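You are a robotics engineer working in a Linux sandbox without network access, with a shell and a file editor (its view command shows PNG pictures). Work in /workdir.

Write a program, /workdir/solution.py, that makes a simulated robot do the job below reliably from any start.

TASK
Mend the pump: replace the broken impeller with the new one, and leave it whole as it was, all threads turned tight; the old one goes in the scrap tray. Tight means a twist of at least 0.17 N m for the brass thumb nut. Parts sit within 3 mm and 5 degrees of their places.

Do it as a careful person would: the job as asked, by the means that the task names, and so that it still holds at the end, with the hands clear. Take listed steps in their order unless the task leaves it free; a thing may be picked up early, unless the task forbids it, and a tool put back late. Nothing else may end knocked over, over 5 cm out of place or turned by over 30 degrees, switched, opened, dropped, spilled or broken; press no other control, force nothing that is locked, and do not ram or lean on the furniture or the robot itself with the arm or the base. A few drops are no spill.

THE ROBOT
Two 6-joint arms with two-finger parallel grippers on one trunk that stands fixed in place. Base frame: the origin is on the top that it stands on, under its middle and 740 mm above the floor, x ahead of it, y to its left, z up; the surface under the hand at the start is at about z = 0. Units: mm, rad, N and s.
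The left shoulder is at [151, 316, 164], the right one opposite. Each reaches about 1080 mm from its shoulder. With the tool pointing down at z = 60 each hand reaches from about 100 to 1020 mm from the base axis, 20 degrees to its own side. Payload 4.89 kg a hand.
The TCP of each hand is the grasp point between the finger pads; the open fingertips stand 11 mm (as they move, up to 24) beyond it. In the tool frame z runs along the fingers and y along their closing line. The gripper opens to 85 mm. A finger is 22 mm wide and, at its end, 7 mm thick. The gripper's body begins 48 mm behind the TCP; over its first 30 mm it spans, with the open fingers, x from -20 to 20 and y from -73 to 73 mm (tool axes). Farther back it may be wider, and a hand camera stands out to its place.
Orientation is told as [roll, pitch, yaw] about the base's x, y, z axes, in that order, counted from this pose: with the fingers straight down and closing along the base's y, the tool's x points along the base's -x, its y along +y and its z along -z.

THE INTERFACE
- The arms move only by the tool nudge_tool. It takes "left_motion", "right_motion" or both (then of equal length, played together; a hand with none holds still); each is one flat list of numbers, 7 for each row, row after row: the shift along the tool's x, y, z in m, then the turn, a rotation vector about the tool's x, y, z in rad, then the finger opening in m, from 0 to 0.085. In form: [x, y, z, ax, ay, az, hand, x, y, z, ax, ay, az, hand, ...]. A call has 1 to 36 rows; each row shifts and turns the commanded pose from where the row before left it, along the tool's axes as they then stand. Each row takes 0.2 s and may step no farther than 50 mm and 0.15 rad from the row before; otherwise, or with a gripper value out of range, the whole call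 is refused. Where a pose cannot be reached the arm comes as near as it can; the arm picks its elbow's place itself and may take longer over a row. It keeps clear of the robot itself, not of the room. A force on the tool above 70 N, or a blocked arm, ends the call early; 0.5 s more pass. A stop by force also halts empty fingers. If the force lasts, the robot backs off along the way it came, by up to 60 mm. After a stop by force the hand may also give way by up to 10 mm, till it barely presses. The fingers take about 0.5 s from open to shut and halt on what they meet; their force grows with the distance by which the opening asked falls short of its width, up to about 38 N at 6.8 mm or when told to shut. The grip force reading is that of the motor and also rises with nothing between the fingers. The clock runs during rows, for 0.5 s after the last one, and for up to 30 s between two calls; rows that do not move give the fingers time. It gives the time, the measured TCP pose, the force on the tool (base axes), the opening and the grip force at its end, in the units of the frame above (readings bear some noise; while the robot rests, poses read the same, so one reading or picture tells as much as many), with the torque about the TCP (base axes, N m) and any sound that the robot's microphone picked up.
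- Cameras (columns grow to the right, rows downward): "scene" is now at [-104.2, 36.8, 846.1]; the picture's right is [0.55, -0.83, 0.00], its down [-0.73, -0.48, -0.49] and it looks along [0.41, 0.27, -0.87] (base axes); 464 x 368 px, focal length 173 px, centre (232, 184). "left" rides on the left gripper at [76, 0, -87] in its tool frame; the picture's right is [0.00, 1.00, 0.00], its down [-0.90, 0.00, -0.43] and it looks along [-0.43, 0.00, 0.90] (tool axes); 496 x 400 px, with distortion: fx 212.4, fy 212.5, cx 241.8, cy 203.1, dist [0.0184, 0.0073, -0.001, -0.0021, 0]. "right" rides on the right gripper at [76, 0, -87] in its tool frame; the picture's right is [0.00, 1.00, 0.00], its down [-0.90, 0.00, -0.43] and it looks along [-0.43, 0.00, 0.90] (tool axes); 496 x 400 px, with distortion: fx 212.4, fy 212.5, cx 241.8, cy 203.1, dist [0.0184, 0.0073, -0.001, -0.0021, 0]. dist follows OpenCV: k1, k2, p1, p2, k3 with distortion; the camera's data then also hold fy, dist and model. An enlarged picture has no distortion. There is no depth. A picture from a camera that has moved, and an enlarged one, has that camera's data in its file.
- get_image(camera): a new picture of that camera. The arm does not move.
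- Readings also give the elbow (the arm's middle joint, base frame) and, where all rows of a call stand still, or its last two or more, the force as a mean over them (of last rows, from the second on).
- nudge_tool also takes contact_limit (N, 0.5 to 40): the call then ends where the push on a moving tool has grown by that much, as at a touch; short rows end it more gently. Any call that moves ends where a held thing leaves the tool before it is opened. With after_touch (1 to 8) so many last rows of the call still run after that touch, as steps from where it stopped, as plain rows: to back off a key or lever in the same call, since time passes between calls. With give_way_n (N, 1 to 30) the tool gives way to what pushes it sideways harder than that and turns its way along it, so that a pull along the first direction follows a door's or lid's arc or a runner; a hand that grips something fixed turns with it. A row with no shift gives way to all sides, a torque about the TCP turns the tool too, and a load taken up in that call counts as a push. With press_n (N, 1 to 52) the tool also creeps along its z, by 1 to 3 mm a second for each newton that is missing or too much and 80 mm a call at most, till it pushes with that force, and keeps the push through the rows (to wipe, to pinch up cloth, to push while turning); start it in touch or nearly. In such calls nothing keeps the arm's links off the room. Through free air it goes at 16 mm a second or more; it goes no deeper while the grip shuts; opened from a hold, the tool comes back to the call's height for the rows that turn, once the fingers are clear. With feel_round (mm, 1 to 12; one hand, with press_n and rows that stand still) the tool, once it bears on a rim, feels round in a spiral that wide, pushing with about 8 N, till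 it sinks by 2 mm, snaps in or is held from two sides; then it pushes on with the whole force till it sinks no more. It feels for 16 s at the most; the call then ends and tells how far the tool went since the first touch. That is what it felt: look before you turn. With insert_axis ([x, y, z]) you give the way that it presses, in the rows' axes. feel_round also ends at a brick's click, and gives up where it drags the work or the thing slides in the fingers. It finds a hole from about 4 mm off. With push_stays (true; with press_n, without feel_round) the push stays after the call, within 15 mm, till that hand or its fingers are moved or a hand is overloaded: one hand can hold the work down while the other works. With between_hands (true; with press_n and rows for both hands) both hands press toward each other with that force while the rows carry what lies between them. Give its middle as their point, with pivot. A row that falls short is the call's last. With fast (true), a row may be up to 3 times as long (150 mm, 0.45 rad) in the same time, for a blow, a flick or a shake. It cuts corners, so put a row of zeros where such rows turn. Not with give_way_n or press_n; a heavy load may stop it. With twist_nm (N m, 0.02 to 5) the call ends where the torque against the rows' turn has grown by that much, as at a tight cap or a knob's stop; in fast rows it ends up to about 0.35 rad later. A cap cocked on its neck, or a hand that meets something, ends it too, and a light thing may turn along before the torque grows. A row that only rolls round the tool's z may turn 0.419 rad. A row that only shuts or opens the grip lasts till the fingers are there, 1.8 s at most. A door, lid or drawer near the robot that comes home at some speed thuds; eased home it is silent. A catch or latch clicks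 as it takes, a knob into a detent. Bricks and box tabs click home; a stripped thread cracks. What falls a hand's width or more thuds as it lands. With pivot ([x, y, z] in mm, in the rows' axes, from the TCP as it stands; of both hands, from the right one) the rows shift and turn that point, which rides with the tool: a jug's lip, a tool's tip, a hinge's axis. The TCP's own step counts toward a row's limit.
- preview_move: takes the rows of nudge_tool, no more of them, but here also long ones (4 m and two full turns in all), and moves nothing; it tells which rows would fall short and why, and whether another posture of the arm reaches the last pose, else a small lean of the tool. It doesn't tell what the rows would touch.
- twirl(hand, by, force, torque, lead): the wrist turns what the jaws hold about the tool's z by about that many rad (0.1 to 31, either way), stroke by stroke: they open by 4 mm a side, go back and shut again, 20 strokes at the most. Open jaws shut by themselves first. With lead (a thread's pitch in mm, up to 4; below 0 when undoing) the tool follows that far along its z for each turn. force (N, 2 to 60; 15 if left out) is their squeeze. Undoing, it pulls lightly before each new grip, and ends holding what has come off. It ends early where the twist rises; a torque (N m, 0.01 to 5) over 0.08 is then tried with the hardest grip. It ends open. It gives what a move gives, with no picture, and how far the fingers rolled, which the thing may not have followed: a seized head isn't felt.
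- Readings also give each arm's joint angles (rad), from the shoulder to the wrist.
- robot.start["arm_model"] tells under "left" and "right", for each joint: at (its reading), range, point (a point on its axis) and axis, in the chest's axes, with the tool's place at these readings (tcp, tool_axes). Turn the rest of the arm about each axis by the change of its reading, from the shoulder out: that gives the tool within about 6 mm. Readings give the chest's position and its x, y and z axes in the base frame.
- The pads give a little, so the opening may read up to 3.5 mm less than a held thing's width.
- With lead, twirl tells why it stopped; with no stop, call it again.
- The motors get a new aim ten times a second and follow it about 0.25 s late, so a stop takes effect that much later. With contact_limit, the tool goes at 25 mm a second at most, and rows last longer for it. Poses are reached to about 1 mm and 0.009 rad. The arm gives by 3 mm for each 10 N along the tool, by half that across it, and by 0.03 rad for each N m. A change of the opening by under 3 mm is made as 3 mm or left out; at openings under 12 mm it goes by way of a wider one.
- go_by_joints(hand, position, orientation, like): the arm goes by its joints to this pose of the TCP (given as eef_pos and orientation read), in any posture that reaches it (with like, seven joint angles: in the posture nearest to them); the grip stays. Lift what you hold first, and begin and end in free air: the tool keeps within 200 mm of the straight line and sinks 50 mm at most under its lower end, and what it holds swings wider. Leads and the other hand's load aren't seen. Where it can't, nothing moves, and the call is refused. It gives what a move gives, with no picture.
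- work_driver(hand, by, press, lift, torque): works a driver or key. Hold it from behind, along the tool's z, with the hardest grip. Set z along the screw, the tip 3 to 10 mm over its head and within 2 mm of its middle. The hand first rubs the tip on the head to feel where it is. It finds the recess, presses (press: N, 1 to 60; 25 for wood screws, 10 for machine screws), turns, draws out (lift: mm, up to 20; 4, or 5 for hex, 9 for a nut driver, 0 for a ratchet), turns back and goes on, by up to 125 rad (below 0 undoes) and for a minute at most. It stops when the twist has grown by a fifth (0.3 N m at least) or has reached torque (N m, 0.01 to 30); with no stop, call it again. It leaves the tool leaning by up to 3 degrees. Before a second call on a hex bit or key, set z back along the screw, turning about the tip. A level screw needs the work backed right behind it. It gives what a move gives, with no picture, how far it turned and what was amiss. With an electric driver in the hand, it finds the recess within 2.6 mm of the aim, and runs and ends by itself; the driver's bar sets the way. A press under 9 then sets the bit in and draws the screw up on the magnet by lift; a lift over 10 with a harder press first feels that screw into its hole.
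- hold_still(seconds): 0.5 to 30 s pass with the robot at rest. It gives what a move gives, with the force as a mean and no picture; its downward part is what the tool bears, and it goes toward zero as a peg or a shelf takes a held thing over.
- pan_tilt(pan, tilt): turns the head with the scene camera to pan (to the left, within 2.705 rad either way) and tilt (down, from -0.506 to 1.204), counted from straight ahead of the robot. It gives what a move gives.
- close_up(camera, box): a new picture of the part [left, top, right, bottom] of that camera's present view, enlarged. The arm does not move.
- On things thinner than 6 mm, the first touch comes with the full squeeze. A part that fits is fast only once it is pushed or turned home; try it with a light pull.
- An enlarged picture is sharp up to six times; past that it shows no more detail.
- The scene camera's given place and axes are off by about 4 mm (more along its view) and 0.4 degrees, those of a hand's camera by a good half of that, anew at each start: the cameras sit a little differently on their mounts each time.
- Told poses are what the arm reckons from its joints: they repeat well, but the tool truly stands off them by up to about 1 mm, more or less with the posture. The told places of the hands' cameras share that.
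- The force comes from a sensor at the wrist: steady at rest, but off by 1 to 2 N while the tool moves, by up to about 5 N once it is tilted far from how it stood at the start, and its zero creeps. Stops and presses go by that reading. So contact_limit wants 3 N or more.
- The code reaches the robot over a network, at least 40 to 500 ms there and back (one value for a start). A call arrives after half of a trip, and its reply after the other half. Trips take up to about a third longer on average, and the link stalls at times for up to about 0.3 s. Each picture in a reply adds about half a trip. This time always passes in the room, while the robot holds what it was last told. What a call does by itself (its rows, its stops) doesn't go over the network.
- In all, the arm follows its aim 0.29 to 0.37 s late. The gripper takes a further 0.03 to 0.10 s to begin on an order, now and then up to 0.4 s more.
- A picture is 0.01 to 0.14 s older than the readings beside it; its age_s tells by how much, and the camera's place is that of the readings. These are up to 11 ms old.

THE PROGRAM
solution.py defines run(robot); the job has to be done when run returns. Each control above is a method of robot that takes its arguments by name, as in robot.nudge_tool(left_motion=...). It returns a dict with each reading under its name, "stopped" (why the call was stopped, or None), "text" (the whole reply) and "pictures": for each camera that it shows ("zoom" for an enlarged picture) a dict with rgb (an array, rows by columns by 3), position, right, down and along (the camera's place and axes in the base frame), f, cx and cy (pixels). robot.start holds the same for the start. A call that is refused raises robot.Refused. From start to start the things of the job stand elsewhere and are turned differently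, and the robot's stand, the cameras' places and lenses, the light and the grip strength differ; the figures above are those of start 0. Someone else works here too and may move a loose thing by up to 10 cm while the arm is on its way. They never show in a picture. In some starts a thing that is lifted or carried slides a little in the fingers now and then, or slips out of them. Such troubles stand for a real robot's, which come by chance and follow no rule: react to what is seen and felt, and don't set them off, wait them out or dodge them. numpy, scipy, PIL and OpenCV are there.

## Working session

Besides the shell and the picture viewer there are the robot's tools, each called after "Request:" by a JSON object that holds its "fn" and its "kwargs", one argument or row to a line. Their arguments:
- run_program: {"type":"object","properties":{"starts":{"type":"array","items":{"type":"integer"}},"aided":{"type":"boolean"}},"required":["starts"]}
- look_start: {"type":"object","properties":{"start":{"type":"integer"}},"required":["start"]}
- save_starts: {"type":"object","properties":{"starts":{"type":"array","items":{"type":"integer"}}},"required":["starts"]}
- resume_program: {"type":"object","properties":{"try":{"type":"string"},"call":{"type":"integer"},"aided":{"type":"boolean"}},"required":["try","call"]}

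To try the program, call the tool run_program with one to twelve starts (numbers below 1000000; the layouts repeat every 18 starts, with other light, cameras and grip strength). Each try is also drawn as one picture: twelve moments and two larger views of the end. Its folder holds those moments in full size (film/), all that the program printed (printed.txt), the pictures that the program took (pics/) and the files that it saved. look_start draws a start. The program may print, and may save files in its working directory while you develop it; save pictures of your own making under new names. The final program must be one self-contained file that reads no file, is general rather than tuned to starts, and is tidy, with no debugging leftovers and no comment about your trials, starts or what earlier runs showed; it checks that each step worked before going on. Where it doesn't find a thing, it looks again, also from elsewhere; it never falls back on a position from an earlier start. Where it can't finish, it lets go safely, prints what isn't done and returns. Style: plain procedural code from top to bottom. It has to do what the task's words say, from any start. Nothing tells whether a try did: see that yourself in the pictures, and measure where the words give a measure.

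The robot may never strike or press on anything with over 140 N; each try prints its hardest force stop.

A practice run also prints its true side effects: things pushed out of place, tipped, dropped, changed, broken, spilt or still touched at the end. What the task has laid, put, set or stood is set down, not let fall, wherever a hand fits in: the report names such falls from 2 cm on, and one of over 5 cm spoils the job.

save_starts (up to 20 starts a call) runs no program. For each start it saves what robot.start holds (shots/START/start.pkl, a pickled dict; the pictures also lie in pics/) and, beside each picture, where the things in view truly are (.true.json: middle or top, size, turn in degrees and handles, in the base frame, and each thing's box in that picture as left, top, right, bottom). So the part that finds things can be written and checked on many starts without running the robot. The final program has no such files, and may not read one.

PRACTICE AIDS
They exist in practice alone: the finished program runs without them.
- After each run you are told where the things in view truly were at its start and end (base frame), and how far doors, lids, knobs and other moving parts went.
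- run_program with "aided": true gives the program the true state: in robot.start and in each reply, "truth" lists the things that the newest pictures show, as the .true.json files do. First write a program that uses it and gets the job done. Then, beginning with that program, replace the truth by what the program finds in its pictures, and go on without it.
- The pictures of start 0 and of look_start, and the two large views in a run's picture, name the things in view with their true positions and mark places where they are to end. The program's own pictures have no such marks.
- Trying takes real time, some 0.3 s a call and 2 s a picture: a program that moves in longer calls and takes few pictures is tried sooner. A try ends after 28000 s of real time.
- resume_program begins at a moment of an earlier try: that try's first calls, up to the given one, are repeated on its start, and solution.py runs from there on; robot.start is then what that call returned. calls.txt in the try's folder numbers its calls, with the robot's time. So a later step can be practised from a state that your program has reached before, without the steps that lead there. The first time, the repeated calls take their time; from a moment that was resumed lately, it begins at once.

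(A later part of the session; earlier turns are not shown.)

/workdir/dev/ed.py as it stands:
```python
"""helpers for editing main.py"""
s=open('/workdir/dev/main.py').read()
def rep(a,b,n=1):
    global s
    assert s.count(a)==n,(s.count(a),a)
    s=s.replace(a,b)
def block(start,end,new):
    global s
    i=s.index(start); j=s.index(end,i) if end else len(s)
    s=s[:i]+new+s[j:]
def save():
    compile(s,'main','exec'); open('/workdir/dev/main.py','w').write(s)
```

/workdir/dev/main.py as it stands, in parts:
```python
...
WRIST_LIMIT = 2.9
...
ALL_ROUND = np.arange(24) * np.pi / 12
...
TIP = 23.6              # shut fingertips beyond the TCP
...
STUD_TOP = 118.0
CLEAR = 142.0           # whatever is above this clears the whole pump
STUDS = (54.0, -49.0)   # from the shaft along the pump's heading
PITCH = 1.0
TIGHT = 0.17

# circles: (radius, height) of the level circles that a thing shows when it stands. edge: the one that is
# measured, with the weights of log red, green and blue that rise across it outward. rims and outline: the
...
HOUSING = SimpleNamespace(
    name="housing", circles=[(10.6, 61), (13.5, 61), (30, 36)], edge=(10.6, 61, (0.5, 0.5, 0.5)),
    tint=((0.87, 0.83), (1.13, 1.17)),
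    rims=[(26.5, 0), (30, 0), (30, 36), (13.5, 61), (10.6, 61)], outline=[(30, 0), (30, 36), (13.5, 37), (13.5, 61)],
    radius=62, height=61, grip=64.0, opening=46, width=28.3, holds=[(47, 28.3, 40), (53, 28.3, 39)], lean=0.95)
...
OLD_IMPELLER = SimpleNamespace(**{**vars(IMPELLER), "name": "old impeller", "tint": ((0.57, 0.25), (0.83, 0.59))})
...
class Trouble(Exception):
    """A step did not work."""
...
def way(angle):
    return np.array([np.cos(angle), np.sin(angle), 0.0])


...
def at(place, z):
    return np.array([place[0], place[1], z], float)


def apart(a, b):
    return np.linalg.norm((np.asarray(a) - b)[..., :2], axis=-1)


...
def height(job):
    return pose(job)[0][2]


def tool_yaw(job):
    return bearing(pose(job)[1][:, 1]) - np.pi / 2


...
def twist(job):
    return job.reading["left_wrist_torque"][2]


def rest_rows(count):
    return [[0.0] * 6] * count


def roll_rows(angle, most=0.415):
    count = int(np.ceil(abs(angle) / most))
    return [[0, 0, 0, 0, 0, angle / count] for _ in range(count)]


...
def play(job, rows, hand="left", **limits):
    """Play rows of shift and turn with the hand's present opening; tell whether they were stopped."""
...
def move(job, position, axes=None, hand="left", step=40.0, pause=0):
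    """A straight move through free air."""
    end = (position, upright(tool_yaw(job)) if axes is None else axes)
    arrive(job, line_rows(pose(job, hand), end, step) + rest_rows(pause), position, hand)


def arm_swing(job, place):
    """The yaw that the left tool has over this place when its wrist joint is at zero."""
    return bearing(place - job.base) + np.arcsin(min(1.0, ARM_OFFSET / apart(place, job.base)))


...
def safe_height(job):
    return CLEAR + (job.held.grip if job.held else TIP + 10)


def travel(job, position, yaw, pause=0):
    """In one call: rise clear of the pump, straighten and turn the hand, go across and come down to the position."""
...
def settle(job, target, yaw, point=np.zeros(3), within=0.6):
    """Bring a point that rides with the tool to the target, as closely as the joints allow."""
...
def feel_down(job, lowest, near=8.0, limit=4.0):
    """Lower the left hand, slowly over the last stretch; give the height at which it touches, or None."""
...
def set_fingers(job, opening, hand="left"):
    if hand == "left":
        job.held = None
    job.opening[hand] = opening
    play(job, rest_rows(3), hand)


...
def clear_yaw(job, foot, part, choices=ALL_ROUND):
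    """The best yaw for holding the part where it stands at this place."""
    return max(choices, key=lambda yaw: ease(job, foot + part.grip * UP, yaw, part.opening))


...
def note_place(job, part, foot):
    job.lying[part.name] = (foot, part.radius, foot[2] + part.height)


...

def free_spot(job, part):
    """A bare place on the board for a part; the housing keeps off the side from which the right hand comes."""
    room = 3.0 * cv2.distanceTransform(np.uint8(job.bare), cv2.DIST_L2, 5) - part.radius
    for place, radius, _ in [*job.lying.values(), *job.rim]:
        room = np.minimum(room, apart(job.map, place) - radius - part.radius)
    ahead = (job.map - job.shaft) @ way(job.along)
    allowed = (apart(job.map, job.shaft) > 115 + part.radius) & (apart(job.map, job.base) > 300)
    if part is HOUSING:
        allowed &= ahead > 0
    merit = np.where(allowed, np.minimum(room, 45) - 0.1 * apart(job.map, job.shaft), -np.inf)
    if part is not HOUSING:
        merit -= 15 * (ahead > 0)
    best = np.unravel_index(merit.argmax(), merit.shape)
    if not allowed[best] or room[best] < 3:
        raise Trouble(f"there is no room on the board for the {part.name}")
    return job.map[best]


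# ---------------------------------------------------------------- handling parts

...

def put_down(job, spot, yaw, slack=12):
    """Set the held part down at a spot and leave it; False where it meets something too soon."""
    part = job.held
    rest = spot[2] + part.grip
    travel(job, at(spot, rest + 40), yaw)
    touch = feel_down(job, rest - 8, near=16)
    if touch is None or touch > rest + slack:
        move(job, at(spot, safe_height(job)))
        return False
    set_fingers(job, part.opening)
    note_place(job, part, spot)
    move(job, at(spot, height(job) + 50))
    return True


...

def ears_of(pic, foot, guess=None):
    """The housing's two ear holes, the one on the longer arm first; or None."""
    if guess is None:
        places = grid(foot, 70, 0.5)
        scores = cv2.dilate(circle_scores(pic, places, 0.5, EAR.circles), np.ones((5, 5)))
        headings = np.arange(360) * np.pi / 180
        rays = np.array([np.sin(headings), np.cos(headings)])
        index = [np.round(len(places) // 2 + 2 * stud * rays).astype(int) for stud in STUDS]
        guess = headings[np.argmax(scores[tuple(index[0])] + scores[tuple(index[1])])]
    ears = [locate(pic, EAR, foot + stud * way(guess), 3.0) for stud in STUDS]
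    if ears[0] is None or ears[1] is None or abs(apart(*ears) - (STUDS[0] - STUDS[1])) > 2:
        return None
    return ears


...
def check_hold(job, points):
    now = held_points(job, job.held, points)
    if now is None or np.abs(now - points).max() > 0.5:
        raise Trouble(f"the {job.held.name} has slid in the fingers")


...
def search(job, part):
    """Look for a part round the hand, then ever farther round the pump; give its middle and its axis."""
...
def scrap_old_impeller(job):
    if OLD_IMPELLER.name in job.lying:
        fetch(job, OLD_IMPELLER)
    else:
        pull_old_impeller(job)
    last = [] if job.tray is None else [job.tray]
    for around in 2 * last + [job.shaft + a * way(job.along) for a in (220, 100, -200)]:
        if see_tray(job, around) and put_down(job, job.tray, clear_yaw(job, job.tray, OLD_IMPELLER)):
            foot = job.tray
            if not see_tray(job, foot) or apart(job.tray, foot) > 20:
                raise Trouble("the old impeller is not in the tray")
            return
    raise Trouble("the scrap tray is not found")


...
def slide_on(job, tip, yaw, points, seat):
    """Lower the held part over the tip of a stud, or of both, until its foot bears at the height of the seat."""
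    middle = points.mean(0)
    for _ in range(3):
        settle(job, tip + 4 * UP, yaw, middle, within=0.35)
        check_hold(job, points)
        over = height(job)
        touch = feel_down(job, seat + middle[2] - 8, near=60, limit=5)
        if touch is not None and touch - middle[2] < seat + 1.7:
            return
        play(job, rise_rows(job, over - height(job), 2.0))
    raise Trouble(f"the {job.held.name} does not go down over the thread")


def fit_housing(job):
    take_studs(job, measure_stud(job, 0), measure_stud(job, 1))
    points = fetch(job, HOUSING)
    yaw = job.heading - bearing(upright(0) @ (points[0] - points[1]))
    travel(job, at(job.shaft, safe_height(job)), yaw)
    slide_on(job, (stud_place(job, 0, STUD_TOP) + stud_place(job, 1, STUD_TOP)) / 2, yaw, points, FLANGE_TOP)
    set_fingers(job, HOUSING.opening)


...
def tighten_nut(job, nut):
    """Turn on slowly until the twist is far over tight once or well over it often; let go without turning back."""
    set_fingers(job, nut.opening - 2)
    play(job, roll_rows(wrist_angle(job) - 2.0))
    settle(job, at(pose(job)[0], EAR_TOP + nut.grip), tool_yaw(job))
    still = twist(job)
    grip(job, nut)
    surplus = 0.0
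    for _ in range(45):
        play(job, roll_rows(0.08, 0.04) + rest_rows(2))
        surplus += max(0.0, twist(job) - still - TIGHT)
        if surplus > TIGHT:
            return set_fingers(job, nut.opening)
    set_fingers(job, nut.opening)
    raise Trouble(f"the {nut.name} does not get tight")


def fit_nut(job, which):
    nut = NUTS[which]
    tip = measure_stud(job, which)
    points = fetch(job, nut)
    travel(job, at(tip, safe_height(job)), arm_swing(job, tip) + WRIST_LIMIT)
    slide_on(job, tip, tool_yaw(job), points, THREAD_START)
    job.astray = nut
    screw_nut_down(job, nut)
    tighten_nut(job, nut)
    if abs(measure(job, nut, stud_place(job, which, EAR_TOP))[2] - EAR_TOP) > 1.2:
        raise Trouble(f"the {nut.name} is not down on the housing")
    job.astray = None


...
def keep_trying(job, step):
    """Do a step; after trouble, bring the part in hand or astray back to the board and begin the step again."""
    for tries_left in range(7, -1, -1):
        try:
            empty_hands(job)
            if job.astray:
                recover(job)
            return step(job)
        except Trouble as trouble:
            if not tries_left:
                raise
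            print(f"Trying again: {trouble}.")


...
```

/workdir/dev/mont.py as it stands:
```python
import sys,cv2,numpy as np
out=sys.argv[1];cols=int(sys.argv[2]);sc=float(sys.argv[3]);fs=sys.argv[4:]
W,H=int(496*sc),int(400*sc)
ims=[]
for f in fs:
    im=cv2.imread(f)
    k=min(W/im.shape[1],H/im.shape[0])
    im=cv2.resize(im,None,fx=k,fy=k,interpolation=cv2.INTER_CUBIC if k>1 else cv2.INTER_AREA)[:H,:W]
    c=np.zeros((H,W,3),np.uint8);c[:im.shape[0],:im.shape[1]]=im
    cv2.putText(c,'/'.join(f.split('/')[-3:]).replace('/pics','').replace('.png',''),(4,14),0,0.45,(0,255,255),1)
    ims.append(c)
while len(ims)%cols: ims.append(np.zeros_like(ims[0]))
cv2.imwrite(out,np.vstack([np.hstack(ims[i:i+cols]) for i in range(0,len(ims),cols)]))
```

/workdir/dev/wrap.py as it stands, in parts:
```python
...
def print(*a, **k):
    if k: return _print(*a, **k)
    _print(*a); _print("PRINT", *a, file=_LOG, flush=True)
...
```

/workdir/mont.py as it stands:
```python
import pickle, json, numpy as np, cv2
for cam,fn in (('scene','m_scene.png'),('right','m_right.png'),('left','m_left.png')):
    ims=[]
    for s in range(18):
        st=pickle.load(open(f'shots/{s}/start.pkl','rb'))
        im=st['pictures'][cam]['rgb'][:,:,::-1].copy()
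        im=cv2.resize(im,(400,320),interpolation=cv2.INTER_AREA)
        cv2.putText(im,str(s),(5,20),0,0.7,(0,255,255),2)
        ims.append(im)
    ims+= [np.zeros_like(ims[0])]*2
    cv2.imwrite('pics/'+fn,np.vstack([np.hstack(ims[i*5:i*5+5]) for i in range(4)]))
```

View /tmp/m.png

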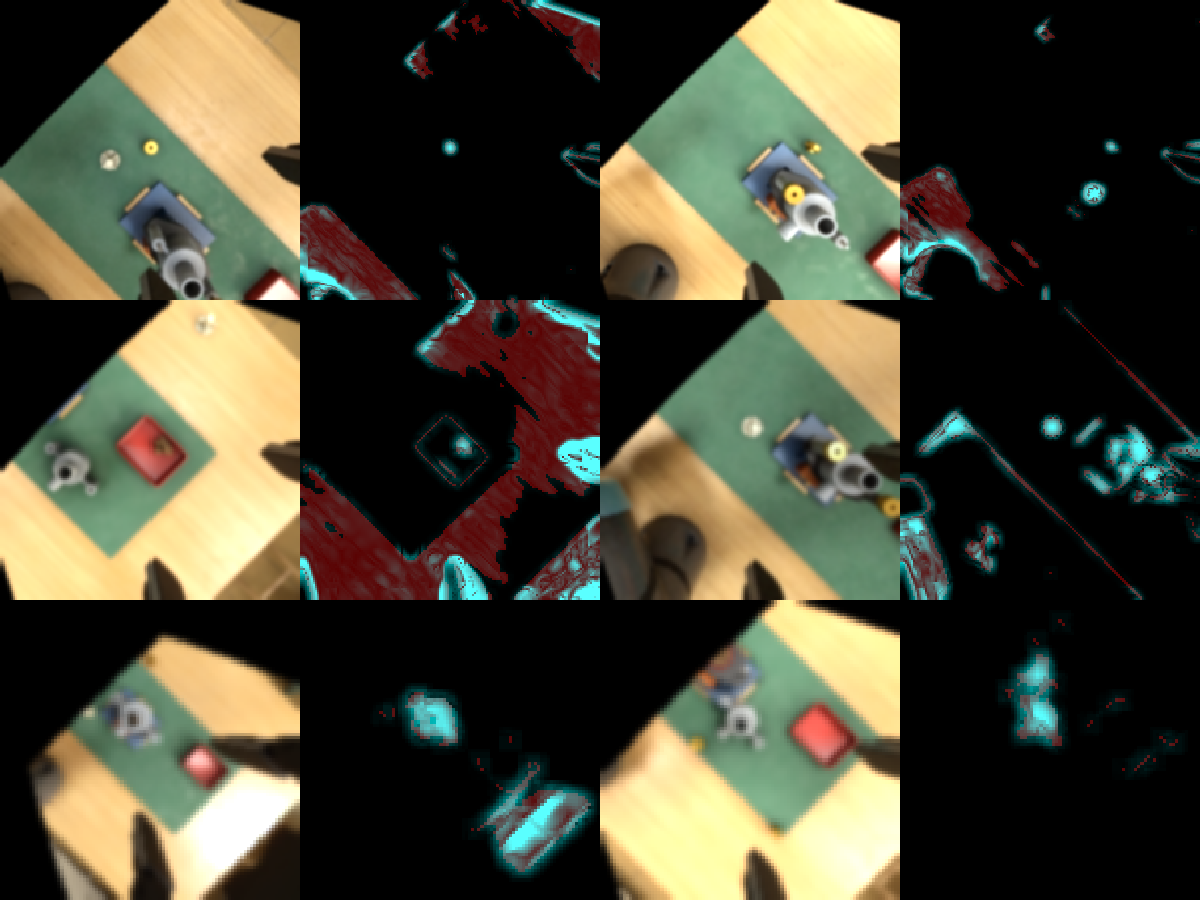

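```bash
cd /workdir; P=runs/027_start2014/pics; python3 dev/mont.py /tmp/m2014.png 2 1.2 $P/331_zoom.png $P/342_zoom.png $P/365_zoom.png $P/369_zoom.png $P/357_left.png $P/323_left.png; cat $P/369_zoom.json | head -c 600
```

```text
{"position": [297.2, 175.5, 274.8], "right": [-0.7073, 0.7069, 0.0026], "down": [0.6395, 0.6383, 0.4285], "along": [0.3012, 0.3048, -0.9035], "f": 502.9, "cx": 249.0, "cy": 167.7, "age_s": 0.038}
```

View /tmp/m2014.png

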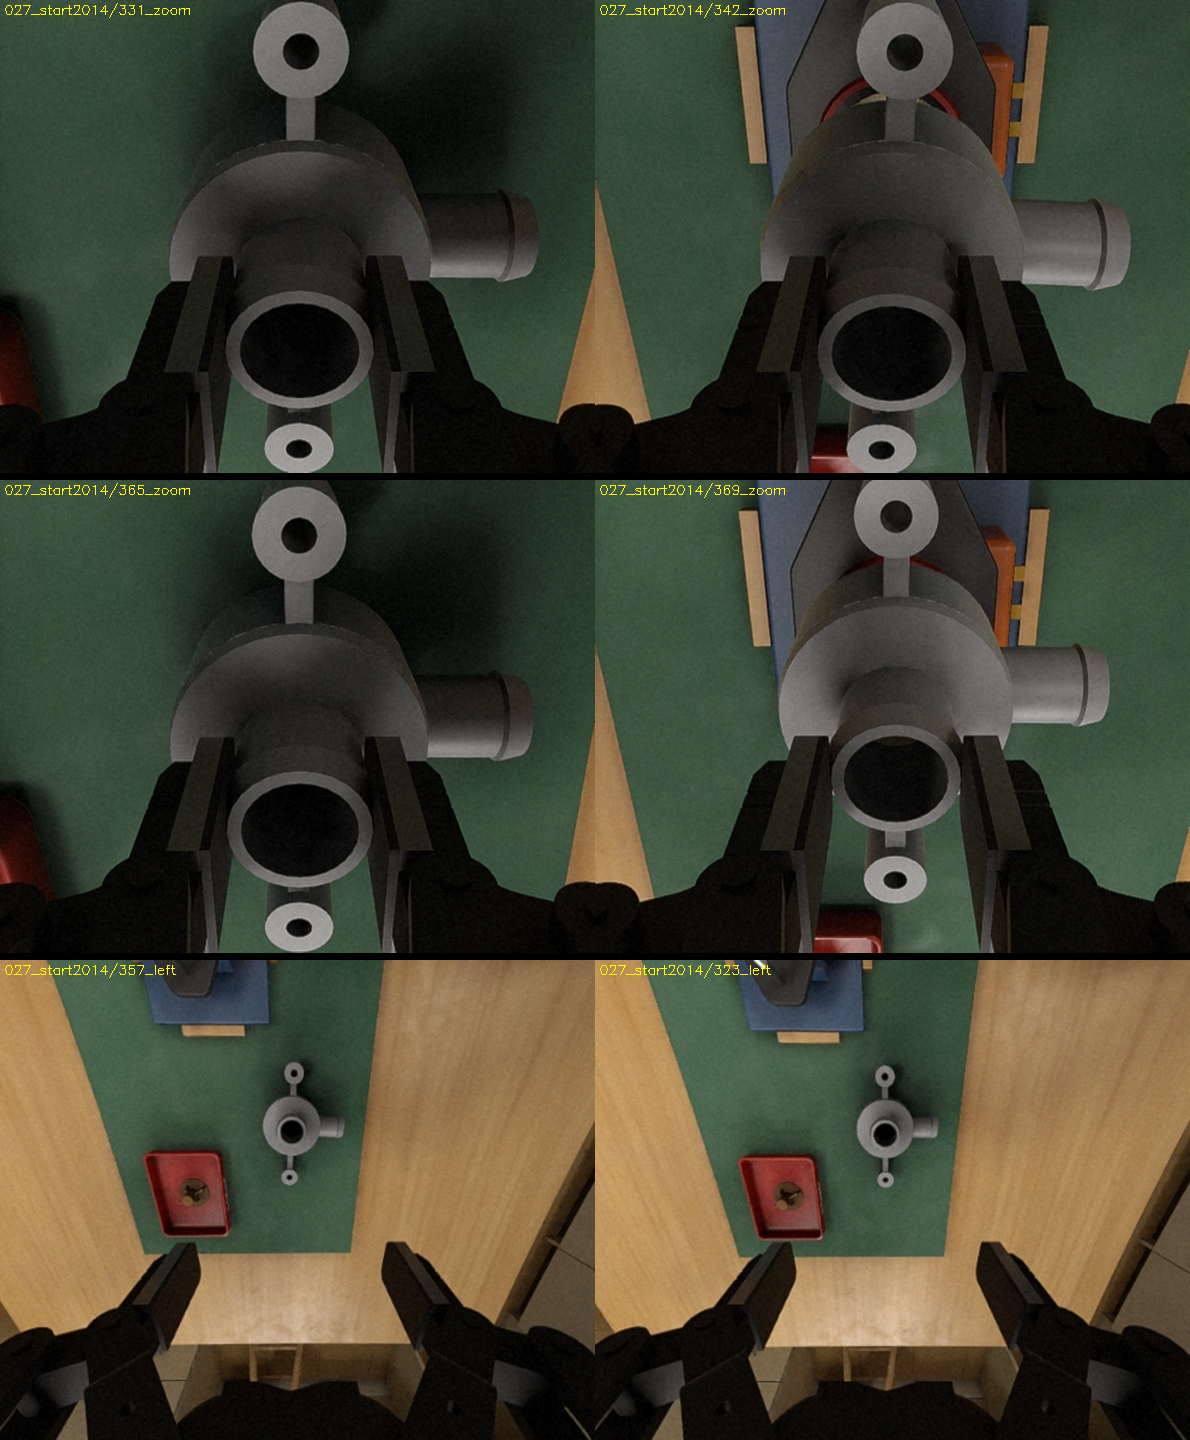

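```bash
cd /workdir; python3 - <<'P'
import sys; sys.path.insert(0,'/workdir/dev')
from ed import *
block('def free_spot(job, part):','# ---------------------------------------------------------------- handling parts','''def free_spot(job, part):
    """A bare place on the board for a part; the housing keeps off the side from which the right hand comes."""
    room = 3.0 * cv2.distanceTransform(np.uint8(job.bare), cv2.DIST_L2, 5) - part.radius
    for place, radius, _ in [*job.lying.values(), *job.rim]:
        room = np.minimum(room, apart(job.map, place) - radius - part.radius)
    beyond = (job.map - job.shaft) @ way(job.along) > 0
    merit = np.minimum(room, 45) - 0.1 * apart(job.map, job.shaft) + (50 if part is HOUSING else -15) * beyond
    allowed = (apart(job.map, job.shaft) > 115 + part.radius) & (apart(job.map, job.base) > 300)
    return job.map[allowed][merit[allowed].argmax()]


''')
block('def put_down(job, spot, yaw, slack=12):','def ears_of(','''def put_down(job, spot, yaw, slack):
    """Set the held part down at a spot and leave it; False where it meets something more than slack too soon."""
    part = job.held
    rest = spot[2] + part.grip
    travel(job, at(spot, rest + 45), yaw)
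    touch = feel_down(job, rest - 14, near=22)
    if touch is None or touch > rest + slack:
        move(job, at(spot, safe_height(job)))
        return False
    set_fingers(job, part.opening)
    note_place(job, part, spot)
    move(job, at(spot, height(job) + 50))
    return True


def lay_aside(job):
    """Set the held part down on the board, however low it hangs in the fingers."""
    part = job.held
    spot = free_spot(job, part)
    if not put_down(job, spot, clear_yaw(job, spot, part, [tool_yaw(job)] if part is HOUSING else ALL_ROUND), np.inf):
        raise Trouble(f"the {part.name} does not meet the board")


''')
rep('''put_down(job, job.tray, clear_yaw(job, job.tray, OLD_IMPELLER)):''','''put_down(job, job.tray, clear_yaw(job, job.tray, OLD_IMPELLER), 12):''')
rep('''    return CLEAR + (job.held.grip if job.held else TIP + 10)
''','''    return CLEAR + MARGIN + (job.held.grip if job.held else TIP)
''')
rep('''CLEAR = 142.0           # whatever is above this clears the whole pump
''','''CLEAR = 142.0           # whatever is above this clears the whole pump
MARGIN = 10.0           # for a part that slides down in the fingers
''')
rep('''    middle = points.mean(0)
    for _ in range(3):
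        settle(''','''    middle = points.mean(0)
    check_hold(job, points)
    for _ in range(3):
        settle(''')
rep('''    travel(job, at(job.shaft, safe_height(job)), yaw)
    slide_on(''','''    travel(job, at(job.shaft, safe_height(job)), yaw, pause=1)
    slide_on(''')
rep('''    travel(job, at(tip, safe_height(job)), arm_swing(job, tip) + WRIST_LIMIT)
''','''    travel(job, at(tip, safe_height(job)), arm_swing(job, tip) + WRIST_LIMIT, pause=1)
''')
rep('''    surplus = 0.0
    for _ in range(45):
        play(job, roll_rows(0.08, 0.04) + rest_rows(2))
        surplus += max(0.0, twist(job) - still - TIGHT)
        if surplus > TIGHT:
            return set_fingers(job, nut.opening)
''','''    twists = []
    for _ in range(45):
        play(job, roll_rows(0.08, 0.04) + rest_rows(2))
        twists.append(twist(job) - still)
        if sum(value - TIGHT for value in twists if value > TIGHT) > TIGHT:
            print(f"The {nut.name} is tightened to {max(twists):.2f} N m.")
            return set_fingers(job, nut.opening)
''')
rep('''    for tries_left in range(7, -1, -1):''','''    for tries_left in reversed(range(TRIES)):''')
rep('''TIGHT = 0.17
''','''TIGHT = 0.17
TRIES = 12              # for each step
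''')
save()
P
grep -n "def held_points" -A12 dev/main.py; grep -n "def check_hold" -A5 dev/main.py; awk 'length>120' dev/main.py
```

```text
740:def held_points(job, part, guess):
741-    """Where the held part's foot is in the tool's axes (for the housing: the feet of its ears), or None."""
742-    position, axes = pose(job)
743-    points = position + guess @ axes.T
744-    thing = EAR if part is HOUSING else part
745-    radius, z = thing.circles[0]
746-    pic = close_up(job, points.mean(0) + z * UP, apart(points[0], points[-1]) / 2 + radius + 8)
747-    found = [locate(pic, thing, point, 3.0) for point in points]
748-    return None if any(point is None for point in found) else (np.array(found) - position) @ axes
749-
750-
751-def fetch(job, part):
752-    """Pick a part up from the board; give the points by which it is held, as held_points does."""
778:def check_hold(job, points):
779-    now = held_points(job, job.held, points)
780-    if now is None or np.abs(now - points).max() > 0.5:
781-        raise Trouble(f"the {job.held.name} has slid in the fingers")
782-
783-
```

```bash
cd /workdir; python3 dev/build.py
```

```text
(no output)
```

Request:
{"fn": "run_program", "kwargs": {
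  "starts": [2014,2016,2018,112,113,114,115,116,117,118,119,120],
  "aided": true
}}

```text
start 2014: the program ran to its end; ended at 730 s after 320 calls; force stops 0; side effects: none; picture: runs/028_start2014/film.png
truly, at the start (base frame, mm): pump housing middle [343.0, 241.0, 105.0], turned -135.0 degrees; new impeller middle [325.0, 30.0, 24.0], turned -79.0 degrees; brass thumb nut middle [388.0, 268.0, 116.0], turned -135.0 degrees; brass thumb nut middle [315.0, 195.0, 116.0], turned -135.0 degrees; pump scrap top [562.0, 371.0, 15.0], turned -135.0 degrees; drain pump motor middle [350.0, 230.0, 65.0], turned -135.0 degrees; green work board middle [343.0, 237.0, 9.0], turned -135.0 degrees; scrap tray middle [562.0, 371.0, 22.0], turned -135.0 degrees
truly, at the end (base frame, mm): pump housing middle [343.0, 240.0, 104.0], turned -135.0 degrees; brass thumb nut middle [388.0, 268.0, 116.0], turned 57.0 degrees; brass thumb nut middle [315.0, 195.0, 116.0], turned 71.0 degrees; broken impeller middle [563.0, 371.0, 28.0], turned -15.0 degrees; pump scrap top [562.0, 371.0, 15.0], turned -135.0 degrees; drain pump motor middle [350.0, 229.0, 65.0], turned -135.0 degrees; green work board middle [343.0, 237.0, 9.0], turned -135.0 degrees; scrap tray middle [562.0, 371.0, 22.0], turned -135.0 degrees
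Trying again: the housing has slid in the fingers.
The first nut is tightened to 0.39 N m.
The second nut is tightened to 0.28 N m.
The pump is mended.

start 2016: the program ran to its end; ended at 936 s after 433 calls; force stops 0; side effects: none; picture: runs/028_start2016/film.png
truly, at the start (base frame, mm): pump housing middle [343.0, 241.0, 105.0], turned -135.0 degrees; new impeller middle [239.0, 102.0, 24.0], turned 151.0 degrees; brass thumb nut middle [388.0, 268.0, 116.0], turned -135.0 degrees; brass thumb nut middle [315.0, 195.0, 116.0], turned -135.0 degrees; pump scrap top [562.0, 371.0, 15.0], turned -135.0 degrees; drain pump motor middle [350.0, 230.0, 65.0], turned -135.0 degrees; green work board middle [343.0, 237.0, 9.0], turned -135.0 degrees
truly, at the end (base frame, mm): pump housing middle [342.0, 241.0, 104.0], turned -135.0 degrees; brass thumb nut middle [388.0, 268.0, 116.0], turned 94.0 degrees; brass thumb nut middle [315.0, 195.0, 116.0], turned 147.0 degrees; broken impeller middle [563.0, 371.0, 28.0], turned -16.0 degrees; pump scrap top [562.0, 371.0, 15.0], turned -135.0 degrees; drain pump motor middle [350.0, 230.0, 65.0], turned -135.0 degrees; green work board middle [343.0, 237.0, 9.0], turned -135.0 degrees; scrap tray middle [562.0, 371.0, 22.0], turned -135.0 degrees
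The first nut is tightened to 0.41 N m.
Trying again: the second nut left the fingers.
Trying again: the second nut left the fingers.
Trying again: the fingers missed the second nut.
The second nut is tightened to 0.29 N m.
The pump is mended.

start 2018: the program ran to its end; ended at 749 s after 364 calls; force stops 0; side effects: none; picture: runs/028_start2018/film.png
truly, at the start (base frame, mm): pump housing middle [343.0, 241.0, 105.0], turned -135.0 degrees; new impeller middle [235.0, 21.0, 24.0], turned -75.0 degrees; brass thumb nut middle [388.0, 268.0, 116.0], turned -135.0 degrees; brass thumb nut middle [315.0, 195.0, 116.0], turned -135.0 degrees; pump scrap top [562.0, 371.0, 15.0], turned -135.0 degrees; drain pump motor middle [350.0, 230.0, 65.0], turned -135.0 degrees; green work board middle [343.0, 237.0, 9.0], turned -135.0 degrees; scrap tray middle [562.0, 371.0, 22.0], turned -135.0 degrees
truly, at the end (base frame, mm): pump housing middle [343.0, 241.0, 104.0], turned -135.0 degrees; brass thumb nut middle [388.0, 268.0, 116.0], turned -6.0 degrees; brass thumb nut middle [315.0, 196.0, 116.0], turned 11.0 degrees; broken impeller middle [563.0, 373.0, 28.0], turned -15.0 degrees; drain pump motor middle [350.0, 230.0, 65.0], turned -135.0 degrees; green work board middle [343.0, 237.0, 9.0], turned -135.0 degrees; scrap tray middle [562.0, 371.0, 22.0], turned -135.0 degrees
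Trying again: the fingers missed the first nut.
The first nut is tightened to 0.31 N m.
The second nut is tightened to 0.36 N m.
The pump is mended.

start 112: the program ran to its end; ended at 693 s after 299 calls; force stops 0; side effects: none; picture: runs/028_start112/film.png
truly, at the start (base frame, mm): pump housing middle [343.0, 241.0, 105.0], turned -135.0 degrees; new impeller middle [383.0, 99.0, 24.0], turned 24.0 degrees; brass thumb nut middle [388.0, 268.0, 116.0], turned -135.0 degrees; brass thumb nut middle [315.0, 195.0, 116.0], turned -135.0 degrees; pump scrap top [562.0, 371.0, 15.0], turned -135.0 degrees; drain pump motor middle [350.0, 230.0, 65.0], turned -135.0 degrees; green work board middle [343.0, 237.0, 9.0], turned -135.0 degrees; scrap tray middle [562.0, 371.0, 22.0], turned -135.0 degrees
truly, at the end (base frame, mm): pump housing middle [343.0, 241.0, 104.0], turned -135.0 degrees; brass thumb nut middle [388.0, 268.0, 116.0], turned 57.0 degrees; brass thumb nut middle [315.0, 195.0, 116.0], turned 100.0 degrees; broken impeller middle [561.0, 370.0, 28.0], turned -26.0 degrees; pump scrap top [562.0, 371.0, 15.0], turned -135.0 degrees; drain pump motor middle [350.0, 230.0, 65.0], turned -135.0 degrees; green work board middle [343.0, 237.0, 9.0], turned -135.0 degrees; scrap tray middle [562.0, 371.0, 22.0], turned -135.0 degrees
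The first nut is tightened to 0.41 N m.
The second nut is tightened to 0.29 N m.
The pump is mended.

start 113: the program ran to its end; ended at 757 s after 349 calls; force stops 0; side effects: none; picture: runs/028_start113/film.png
truly, at the start (base frame, mm): pump housing middle [343.0, 241.0, 105.0], turned -135.0 degrees; new impeller middle [294.0, 102.0, 24.0], turned 145.0 degrees; brass thumb nut middle [388.0, 268.0, 116.0], turned -135.0 degrees; brass thumb nut middle [315.0, 195.0, 116.0], turned -135.0 degrees; pump scrap top [562.0, 371.0, 15.0], turned -135.0 degrees; drain pump motor middle [350.0, 230.0, 65.0], turned -135.0 degrees; green work board middle [343.0, 237.0, 9.0], turned -135.0 degrees; scrap tray middle [562.0, 371.0, 22.0], turned -135.0 degrees
truly, at the end (base frame, mm): pump housing middle [343.0, 241.0, 104.0], turned -135.0 degrees; brass thumb nut middle [388.0, 268.0, 116.0], turned 60.0 degrees; brass thumb nut middle [315.0, 196.0, 116.0], turned 62.0 degrees; pump scrap top [562.0, 371.0, 15.0], turned -135.0 degrees; drain pump motor middle [350.0, 230.0, 65.0], turned -135.0 degrees; green work board middle [343.0, 237.0, 9.0], turned -135.0 degrees; scrap tray middle [562.0, 371.0, 22.0], turned -135.0 degrees
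Trying again: the fingers missed the new impeller.
The first nut is tightened to 0.32 N m.
The second nut is tightened to 0.33 N m.
The pump is mended.

start 114: the program ran to its end; ended at 834 s after 347 calls; force stops 0; side effects: none; picture: runs/028_start114/film.png
truly, at the start (base frame, mm): pump housing middle [343.0, 241.0, 105.0], turned -135.0 degrees; new impeller middle [412.0, 127.0, 24.0], turned 29.0 degrees; brass thumb nut middle [388.0, 268.0, 116.0], turned -135.0 degrees; brass thumb nut middle [315.0, 195.0, 116.0], turned -135.0 degrees; broken impeller middle [350.0, 230.0, 87.0], turned -135.0 degrees; pump scrap top [562.0, 371.0, 15.0], turned -135.0 degrees; drain pump motor middle [350.0, 230.0, 65.0], turned -135.0 degrees; green work board middle [343.0, 237.0, 9.0], turned -135.0 degrees
truly, at the end (base frame, mm): pump housing middle [343.0, 241.0, 104.0], turned -135.0 degrees; brass thumb nut middle [388.0, 268.0, 116.0], turned 54.0 degrees; brass thumb nut middle [315.0, 196.0, 116.0], turned 90.0 degrees; broken impeller middle [561.0, 371.0, 28.0], turned -15.0 degrees; pump scrap top [562.0, 371.0, 15.0], turned -135.0 degrees; drain pump motor middle [350.0, 230.0, 65.0], turned -135.0 degrees; green work board middle [343.0, 237.0, 9.0], turned -135.0 degrees; scrap tray middle [562.0, 371.0, 22.0], turned -135.0 degrees
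Trying again: the fingers missed the first nut.
The first nut is tightened to 0.27 N m.
The second nut is tightened to 0.31 N m.
The pump is mended.

start 115: the program ran to its end; ended at 752 s after 307 calls; force stops 0; side effects: none; picture: runs/028_start115/film.png
truly, at the start (base frame, mm): pump housing middle [343.0, 241.0, 105.0], turned -135.0 degrees; new impeller middle [277.0, 26.0, 24.0], turned -170.0 degrees; brass thumb nut middle [388.0, 268.0, 116.0], turned -135.0 degrees; brass thumb nut middle [315.0, 195.0, 116.0], turned -135.0 degrees; pump scrap top [562.0, 371.0, 15.0], turned -135.0 degrees; scrap tray middle [562.0, 371.0, 22.0], turned -135.0 degrees; drain pump motor middle [350.0, 230.0, 65.0], turned -135.0 degrees; green work board middle [343.0, 237.0, 9.0], turned -135.0 degrees
truly, at the end (base frame, mm): pump housing middle [343.0, 241.0, 104.0], turned -135.0 degrees; brass thumb nut middle [388.0, 268.0, 116.0], turned 61.0 degrees; brass thumb nut middle [316.0, 195.0, 116.0], turned 61.0 degrees; broken impeller middle [561.0, 371.0, 28.0], turned -16.0 degrees; pump scrap top [562.0, 371.0, 15.0], turned -135.0 degrees; drain pump motor middle [350.0, 230.0, 65.0], turned -135.0 degrees; green work board middle [343.0, 237.0, 9.0], turned -135.0 degrees; scrap tray middle [562.0, 371.0, 22.0], turned -135.0 degrees
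The first nut is tightened to 0.30 N m.
The second nut is tightened to 0.29 N m.
The pump is mended.

start 116: the program ran to its end; ended at 697 s after 294 calls; force stops 0; side effects: none; picture: runs/028_start116/film.png
truly, at the start (base frame, mm): pump housing middle [343.0, 241.0, 105.0], turned -135.0 degrees; new impeller middle [240.0, 113.0, 24.0], turned -172.0 degrees; brass thumb nut middle [388.0, 268.0, 116.0], turned -135.0 degrees; brass thumb nut middle [315.0, 195.0, 116.0], turned -135.0 degrees; pump scrap top [562.0, 371.0, 15.0], turned -135.0 degrees; drain pump motor middle [350.0, 230.0, 65.0], turned -135.0 degrees; green work board middle [343.0, 237.0, 9.0], turned -135.0 degrees; scrap tray middle [562.0, 371.0, 22.0], turned -135.0 degrees
truly, at the end (base frame, mm): pump housing middle [344.0, 240.0, 104.0], turned -135.0 degrees; brass thumb nut middle [389.0, 268.0, 116.0], turned 90.0 degrees; brass thumb nut middle [315.0, 195.0, 116.0], turned 70.0 degrees; broken impeller middle [563.0, 371.0, 28.0], turned -16.0 degrees; pump scrap top [562.0, 371.0, 15.0], turned -135.0 degrees; drain pump motor middle [350.0, 230.0, 65.0], turned -135.0 degrees; green work board middle [343.0, 237.0, 9.0], turned -135.0 degrees; scrap tray middle [562.0, 371.0, 22.0], turned -135.0 degrees
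The first nut is tightened to 0.28 N m.
The second nut is tightened to 0.30 N m.
The pump is mended.

start 117: the program ran to its end; ended at 656 s after 313 calls; force stops 0; side effects: none; picture: runs/028_start117/film.png
truly, at the start (base frame, mm): pump housing middle [343.0, 311.0, 105.0], turned -135.0 degrees; new impeller middle [281.0, 96.0, 24.0], turned -116.0 degrees; brass thumb nut middle [388.0, 339.0, 116.0], turned -135.0 degrees; brass thumb nut middle [315.0, 266.0, 116.0], turned -135.0 degrees; pump scrap top [562.0, 442.0, 15.0], turned -135.0 degrees; scrap tray middle [562.0, 442.0, 22.0], turned -135.0 degrees; drain pump motor middle [350.0, 301.0, 65.0], turned -135.0 degrees; green work board middle [343.0, 308.0, 9.0], turned -135.0 degrees
truly, at the end (base frame, mm): pump housing middle [344.0, 312.0, 104.0], turned -135.0 degrees; brass thumb nut middle [389.0, 339.0, 116.0], turned 72.0 degrees; brass thumb nut middle [316.0, 266.0, 116.0], turned 75.0 degrees; broken impeller middle [563.0, 442.0, 28.0], turned -15.0 degrees; pump scrap top [562.0, 442.0, 15.0], turned -135.0 degrees; drain pump motor middle [350.0, 301.0, 65.0], turned -135.0 degrees; green work board middle [343.0, 308.0, 9.0], turned -135.0 degrees; scrap tray middle [562.0, 442.0, 22.0], turned -135.0 degrees
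The first nut is tightened to 0.30 N m.
The second nut is tightened to 0.29 N m.
The pump is mended.

start 118: the program ran to its end; ended at 692 s after 306 calls; force stops 0; side effects: none; picture: runs/028_start118/film.png
truly, at the start (base frame, mm): pump housing middle [343.0, 241.0, 105.0], turned -135.0 degrees; new impeller middle [292.0, 62.0, 24.0], turned 79.0 degrees; brass thumb nut middle [388.0, 268.0, 116.0], turned -135.0 degrees; brass thumb nut middle [315.0, 195.0, 116.0], turned -135.0 degrees; pump scrap top [562.0, 371.0, 15.0], turned -135.0 degrees; scrap tray middle [562.0, 371.0, 22.0], turned -135.0 degrees; drain pump motor middle [350.0, 230.0, 65.0], turned -135.0 degrees; green work board middle [343.0, 237.0, 9.0], turned -135.0 degrees
truly, at the end (base frame, mm): pump housing middle [343.0, 241.0, 104.0], turned -135.0 degrees; brass thumb nut middle [388.0, 268.0, 116.0], turned 70.0 degrees; brass thumb nut middle [315.0, 195.0, 116.0], turned 72.0 degrees; broken impeller middle [563.0, 371.0, 28.0], turned -27.0 degrees; pump scrap top [562.0, 371.0, 15.0], turned -135.0 degrees; drain pump motor middle [350.0, 230.0, 65.0], turned -135.0 degrees; green work board middle [343.0, 237.0, 9.0], turned -135.0 degrees; scrap tray middle [562.0, 371.0, 22.0], turned -135.0 degrees
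The first nut is tightened to 0.29 N m.
The second nut is tightened to 0.31 N m.
The pump is mended.

start 119: the program ran to its end; ended at 719 s after 344 calls; force stops 0; side effects: none; picture: runs/028_start119/film.png
truly, at the start (base frame, mm): pump housing middle [343.0, 241.0, 105.0], turned -135.0 degrees; new impeller middle [390.0, 120.0, 24.0], turned -18.0 degrees; brass thumb nut middle [388.0, 268.0, 116.0], turned -135.0 degrees; brass thumb nut middle [315.0, 195.0, 116.0], turned -135.0 degrees; pump scrap top [562.0, 371.0, 15.0], turned -135.0 degrees; scrap tray middle [562.0, 371.0, 22.0], turned -135.0 degrees; drain pump motor middle [350.0, 230.0, 65.0], turned -135.0 degrees; green work board middle [343.0, 237.0, 9.0], turned -135.0 degrees
truly, at the end (base frame, mm): pump housing middle [343.0, 241.0, 104.0], turned -135.0 degrees; brass thumb nut middle [388.0, 268.0, 116.0], turned 54.0 degrees; brass thumb nut middle [315.0, 196.0, 116.0], turned 91.0 degrees; broken impeller middle [562.0, 371.0, 28.0], turned -14.0 degrees; pump scrap top [562.0, 371.0, 15.0], turned -135.0 degrees; drain pump motor middle [350.0, 231.0, 65.0], turned -135.0 degrees; green work board middle [343.0, 237.0, 9.0], turned -135.0 degrees; scrap tray middle [562.0, 371.0, 22.0], turned -135.0 degrees
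Trying again: the fingers missed the new impeller.
The first nut is tightened to 0.42 N m.
The second nut is tightened to 0.28 N m.
The pump is mended.

start 120: the program ran to its end; ended at 743 s after 360 calls; force stops 0; side effects: none; picture: runs/028_start120/film.png
truly, at the start (base frame, mm): pump housing middle [343.0, 241.0, 105.0], turned -135.0 degrees; new impeller middle [334.0, 36.0, 24.0], turned 125.0 degrees; brass thumb nut middle [388.0, 268.0, 116.0], turned -135.0 degrees; brass thumb nut middle [315.0, 195.0, 116.0], turned -135.0 degrees; pump scrap top [562.0, 371.0, 15.0], turned -135.0 degrees; drain pump motor middle [350.0, 230.0, 65.0], turned -135.0 degrees; scrap tray middle [562.0, 371.0, 22.0], turned -135.0 degrees; green work board middle [343.0, 237.0, 9.0], turned -135.0 degrees
truly, at the end (base frame, mm): pump housing middle [344.0, 241.0, 104.0], turned -135.0 degrees; brass thumb nut middle [389.0, 268.0, 116.0], turned 54.0 degrees; brass thumb nut middle [315.0, 196.0, 116.0], turned 60.0 degrees; broken impeller middle [562.0, 370.0, 28.0], turned -15.0 degrees; pump scrap top [563.0, 371.0, 15.0], turned -135.0 degrees; drain pump motor middle [350.0, 230.0, 65.0], turned -135.0 degrees; green work board middle [343.0, 237.0, 9.0], turned -135.0 degrees; scrap tray middle [563.0, 371.0, 22.0], turned -135.0 degrees
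Trying again: the fingers missed the first nut.
The first nut is tightened to 0.26 N m.
The second nut is tightened to 0.28 N m.
The pump is mended.
```

```bash
cd /workdir; grep "TRUE broken" runs/028_start113/log.txt | tail -4; for s in 113 114 119 120 2018 2016; do echo "== $s"; python3 - $s <<'P'
import sys,re
L=[l for l in open(f'/workdir/runs/028_start{sys.argv[1]}/log.txt').read().split('\n') if 'fit_edge' not in l]
for i,l in enumerate(L):
    if l.startswith('PRINT Trying again: the fingers missed'):
        for m in L[i-11:i+1]:
            if m.startswith('#'):
                p=re.search(r'p=\[.*?\]',m); o=re.search(r'op=\S+',m)
                print('  ',m.split()[0],m.split()[2 if p else 1][-45:],p[0] if p else '',o[0] if o else '', 'STOP' if 'STOP' in m else '')
            else: print('  ',m.strip()[:130])
P
dev/rs.sh 028_start$s 14 | grep -v "PRINT The" | cut -c1-190; done
```

```text
        TRUE broken impeller [((597.0, 406.0, 190.0), 45.0, 0)]
        TRUE broken impeller [((598.0, 405.0, 190.0), 45.0, 0)]
        TRUE broken impeller [((562.0, 370.0, 74.0), -15.0, 0)]
        TRUE broken impeller [((562.0, 370.0, 28.0), -15.0, 0)]
== 113
   = spot_part ['new impeller'] [array([295.32, 101.55,  11.  ])]
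   = clear_yaw ['new impeller'] 0.7853981633974483
   #147 fit_impeller>fetch>find_part>travel>arrive p=[294.9, 101.7, 109.9] op=85.3 
   #148 fit_impeller>fetch>find_part>look_at>close_up   
   = locate ['new impeller'] [294.58 100.98  11.  ]
   #149 fit_impeller>fetch>move>arrive p=[294.2, 101.3, 84.8] op=29.9 
   TRUE new impeller [((273.0, 54.0, 24.0), 153.0, 0)]
   #150 fit_impeller>fetch p=[294.6, 100.7, 56.4] op=29.9 
   #151 fit_impeller>fetch>settle>move>arrive p=[294.2, 100.8, 54.2] op=29.9 
   #152 fit_impeller>fetch>grip>set_fingers p=[294.2, 100.9, 54.2] op=0.0 
   #153 fit_impeller>fetch>grip>set_fingers p=[294.2, 100.9, 54.2] op=29.9 
   PRINT Trying again: the fingers missed the new impeller.
#153 PRINT Trying again: the fingers missed the new impeller.
#166  search (([273.9, 54. , 22. ]), ([0.02, 0.05, 1. ]))  TRUE [((273, 54, 24), 153, 0)]
#170  best merit=29.39, [274.17, 54.62, 53.58], yaw=1.94, lean=0.0, after=0.03, left=0.0
#177  best merit=19.95, [155.98, 129.08, 55.73], yaw=1.83, lean=0.03, opening=0
== 114
   = spot_part ['first nut'] [array([248.87, 128.65,  11.  ])]
   = clear_yaw ['first nut'] 0.7853981633974483
   #212 fit_nut>fetch>find_part>travel>arrive p=[248.5, 129.3, 96.5] op=85.1 
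   #213 fit_nut>fetch>find_part>look_at>close_up   
   = locate ['first nut'] [248.6 128.1  11. ]
   #214 fit_nut>fetch>move>arrive p=[248.1, 127.7, 70.4] op=38.1 
   TRUE brass thumb nut [((203.0, 157.0, 22.0), -56.0, 45), ((314.0, 86.0, 20.0), 1.0, 0)]
   #215 fit_nut>fetch p=[248.5, 127.6, 42.8] op=38.1 
   #216 fit_nut>fetch>settle>move>arrive p=[248.4, 127.6, 41.7] op=38.1 
   #217 fit_nut>fetch>grip>set_fingers p=[248.4, 127.6, 41.7] op=0.0 
   #218 fit_nut>fetch>grip>set_fingers p=[248.4, 127.6, 41.6] op=38.1 
   PRINT Trying again: the fingers missed the first nut.
#218 PRINT Trying again: the fingers missed the first nut.
#231  search (([203.28, 157.12, 22.53]), ([ 0.56, -0.28, 0.78]))  TRUE [((203, 157, 22), -56, 45), ((314, 86, 20), 1, 0)]
#235  best merit=23.86, [210.89, 153.22, 42.74], yaw=-0.47, lean=-0.34, after=0.32, left=0.0
#242  best merit=19.97, [243.31, 130.59, 40.87], yaw=5.75, lean=0.32, opening=0
== 119
   = spot_part ['new impeller'] [array([391.08, 122.11,  11.  ])]
   = clear_yaw ['new impeller'] 0.7853981633974483
   #146 fit_impeller>fetch>find_part>travel>arrive p=[391.1, 122.3, 108.0] op=85.2 
   #147 fit_impeller>fetch>find_part>look_at>close_up   
   = locate ['new impeller'] [390.6  121.59  11.  ]
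   #148 fit_impeller>fetch>move>arrive p=[390.8, 121.2, 83.1] op=30.0 
   TRUE new impeller [((425.0, 164.0, 24.0), -20.0, 0)]
   #149 fit_impeller>fetch p=[390.8, 121.3, 54.8] op=30.0 
   #150 fit_impeller>fetch>settle>move>arrive p=[390.8, 121.3, 52.9] op=30.0 
   #151 fit_impeller>fetch>grip>set_fingers p=[390.5, 122.1, 52.7] op=0.0 
   #152 fit_impeller>fetch>grip>set_fingers p=[390.5, 122.1, 52.7] op=30.0 
   PRINT Trying again: the fingers missed the new impeller.
#152 PRINT Trying again: the fingers missed the new impeller.
#165  search (([424.7, 165.2, 23.3]), ([0., 0., 1.]))  TRUE [((425, 164, 24), -20, 0)]
#169  best merit=29.81, [424.7, 165.2, 51.9], yaw=2.35, lean=0.0, after=0.0, left=0.0
#176  best merit=19.81, [170.49, 138.23, 52.89], yaw=1.83, lean=0.0, opening=0
== 120
   = spot_part ['first nut'] [array([179.19, 142.54,  11.  ]), array([249.19, 127.54,  11.  ])]
   = clear_yaw ['first nut'] 0.7853981633974483
   #206 fit_nut>fetch>find_part>travel>arrive p=[249.1, 127.7, 96.7] op=85.2 
   #207 fit_nut>fetch>find_part>look_at>close_up   
   = locate ['first nut'] [249.14 128.26  11.  ]
   #208 fit_nut>fetch>move>arrive p=[248.9, 128.2, 71.0] op=38.0 
   TRUE brass thumb nut [((193.0, 58.0, 20.0), -58.0, 0), ((179.0, 143.0, 20.0), -26.0, 0)]
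   #209 fit_nut>fetch p=[249.0, 128.4, 42.9] op=38.0 
   #210 fit_nut>fetch>settle>move>arrive p=[248.9, 128.0, 41.7] op=38.0 
   #211 fit_nut>fetch>grip>set_fingers p=[248.9, 128.0, 41.7] op=0.0 
   #212 fit_nut>fetch>grip>set_fingers p=[248.9, 128.0, 41.7] op=38.0 
   PRINT Trying again: the fingers missed the first nut.
#212 PRINT Trying again: the fingers missed the first nut.
#225  search (([193.16, 57.5 , 19.4 ]), ([0.02, 0.05, 1. ]))  TRUE [((193, 58, 20), -58, 0), ((179, 143, 20), -26, 0)]
#229  best merit=29.43, [193.23, 57.66, 41.5 ], yaw=1.68, lean=0.0, after=0.04, left=0.0
#236  best merit=19.81, [248.95, 126.21, 42.69], yaw=1.83, lean=0.04, opening=0
== 2018
   #215 fit_nut>fetch>find_part>travel>arrive p=[247.4, 127.8, 96.4] op=85.2 
   #216 fit_nut>fetch>find_part>look_at>close_up   
   = locate ['first nut'] [247.53 128.41  11.  ]
   #217 fit_nut>fetch>move>arrive p=[247.9, 128.2, 70.9] op=38.4 
   TRUE brass thumb nut [((251.0, 71.0, 22.0), -41.0, 41), ((314.0, 86.0, 20.0), -1.0, 0)]
   #218 fit_nut>fetch p=[247.8, 128.1, 42.7] op=38.1 
   TRUE brass thumb nut [((251.0, 72.0, 22.0), -36.0, 45), ((314.0, 86.0, 20.0), -1.0, 0)]
   #219 fit_nut>fetch>settle>move>arrive p=[247.7, 129.1, 41.9] op=38.1 
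   #220 fit_nut>fetch>settle>move>arrive p=[247.8, 128.1, 40.7] op=38.1 
   #221 fit_nut>fetch>grip>set_fingers p=[247.8, 128.2, 40.7] op=0.0 
   #222 fit_nut>fetch>grip>set_fingers p=[247.8, 128.2, 40.7] op=38.1 
   PRINT Trying again: the fingers missed the first nut.
#222 PRINT Trying again: the fingers missed the first nut.
#235  search (([251.1 , 71.56, 21.69]), ([-0.27, 0.76, 0.59]))  TRUE [((251, 72, 22), -36, 45), ((314, 86, 20), -1, 0)]
#241  best merit=26.06, [248.07, 80.24, 41.24], yaw=1.90, lean=-0.34, after=0.59, left=0.0
#248  best merit=19.88, [248.6 , 117.76, 38.07], yaw=1.57, lean=0.59, opening=0
== 2016
   = spot_part ['second nut'] [array([315.13,  86.16,  11.  ])]
   = clear_yaw ['second nut'] 0.7853981633974483
   #342 fit_nut>fetch>find_part>travel>arrive p=[315.0, 86.0, 96.1] op=84.8 
   #343 fit_nut>fetch>find_part>look_at>close_up   
   = locate ['second nut'] [314.96  85.82  11.  ]
   #344 fit_nut>fetch>move>arrive p=[314.7, 85.8, 70.4] op=38.0 
   TRUE brass thumb nut [((388.0, 268.0, 116.0), 94.0, 0), ((248.0, 156.0, 20.0), 67.0, 0)]
   #345 fit_nut>fetch p=[314.9, 85.7, 42.5] op=38.0 
   #346 fit_nut>fetch>settle>move>arrive p=[315.0, 85.7, 41.5] op=38.0 
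   #347 fit_nut>fetch>grip>set_fingers p=[315.0, 85.7, 41.5] op=0.0 
   #348 fit_nut>fetch>grip>set_fingers p=[315.0, 85.7, 41.5] op=38.0 
   PRINT Trying again: the fingers missed the second nut.
#266 PRINT Trying again: the second nut left the fingers.
#279  search (([173.5 , 138.16, 19.4 ]), ([0.1 , 0.03, 0.99]))  TRUE [((388, 268, 116), 94, 0), ((174, 138, 20), 35, 0)]
#283  best merit=28.81, [173.85, 138.25, 41.48], yaw=1.55, lean=0.0, after=0.02, left=0.0
#290  best merit=19.79, [315.02, 86.23, 41.26], yaw=1.57, lean=0.02, opening=0
#308 PRINT Trying again: the second nut left the fingers.
#321  search (([321.12, 89. , 21.08]), ([0.75, 0.09, 0.66]))  TRUE [((388, 268, 116), 94, 0), ((321, 88, 22), 80, 45)]
#325  best merit=24.02, [335.61, 90.81, 37.62], yaw=0.12, lean=-0.69, after=0.15, left=0.0
#332  best merit=19.96, [311.03, 86.87, 41.57], yaw=6.02, lean=0.15, opening=0
#348 PRINT Trying again: the fingers missed the second nut.
#361  search (([248.58, 156.2 , 19.18]), ([0.02, 0.05, 1. ]))  TRUE [((388, 268, 116), 94, 0), ((248, 156, 20), 67, 0)]
#365  best merit=28.40, [248.65, 156.37, 41.27], yaw=1.16, lean=0.0, after=0.05, left=0.0
#372  best merit=19.97, [312.93, 84.73, 41.71], yaw=1.04, lean=0.05, opening=0
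```

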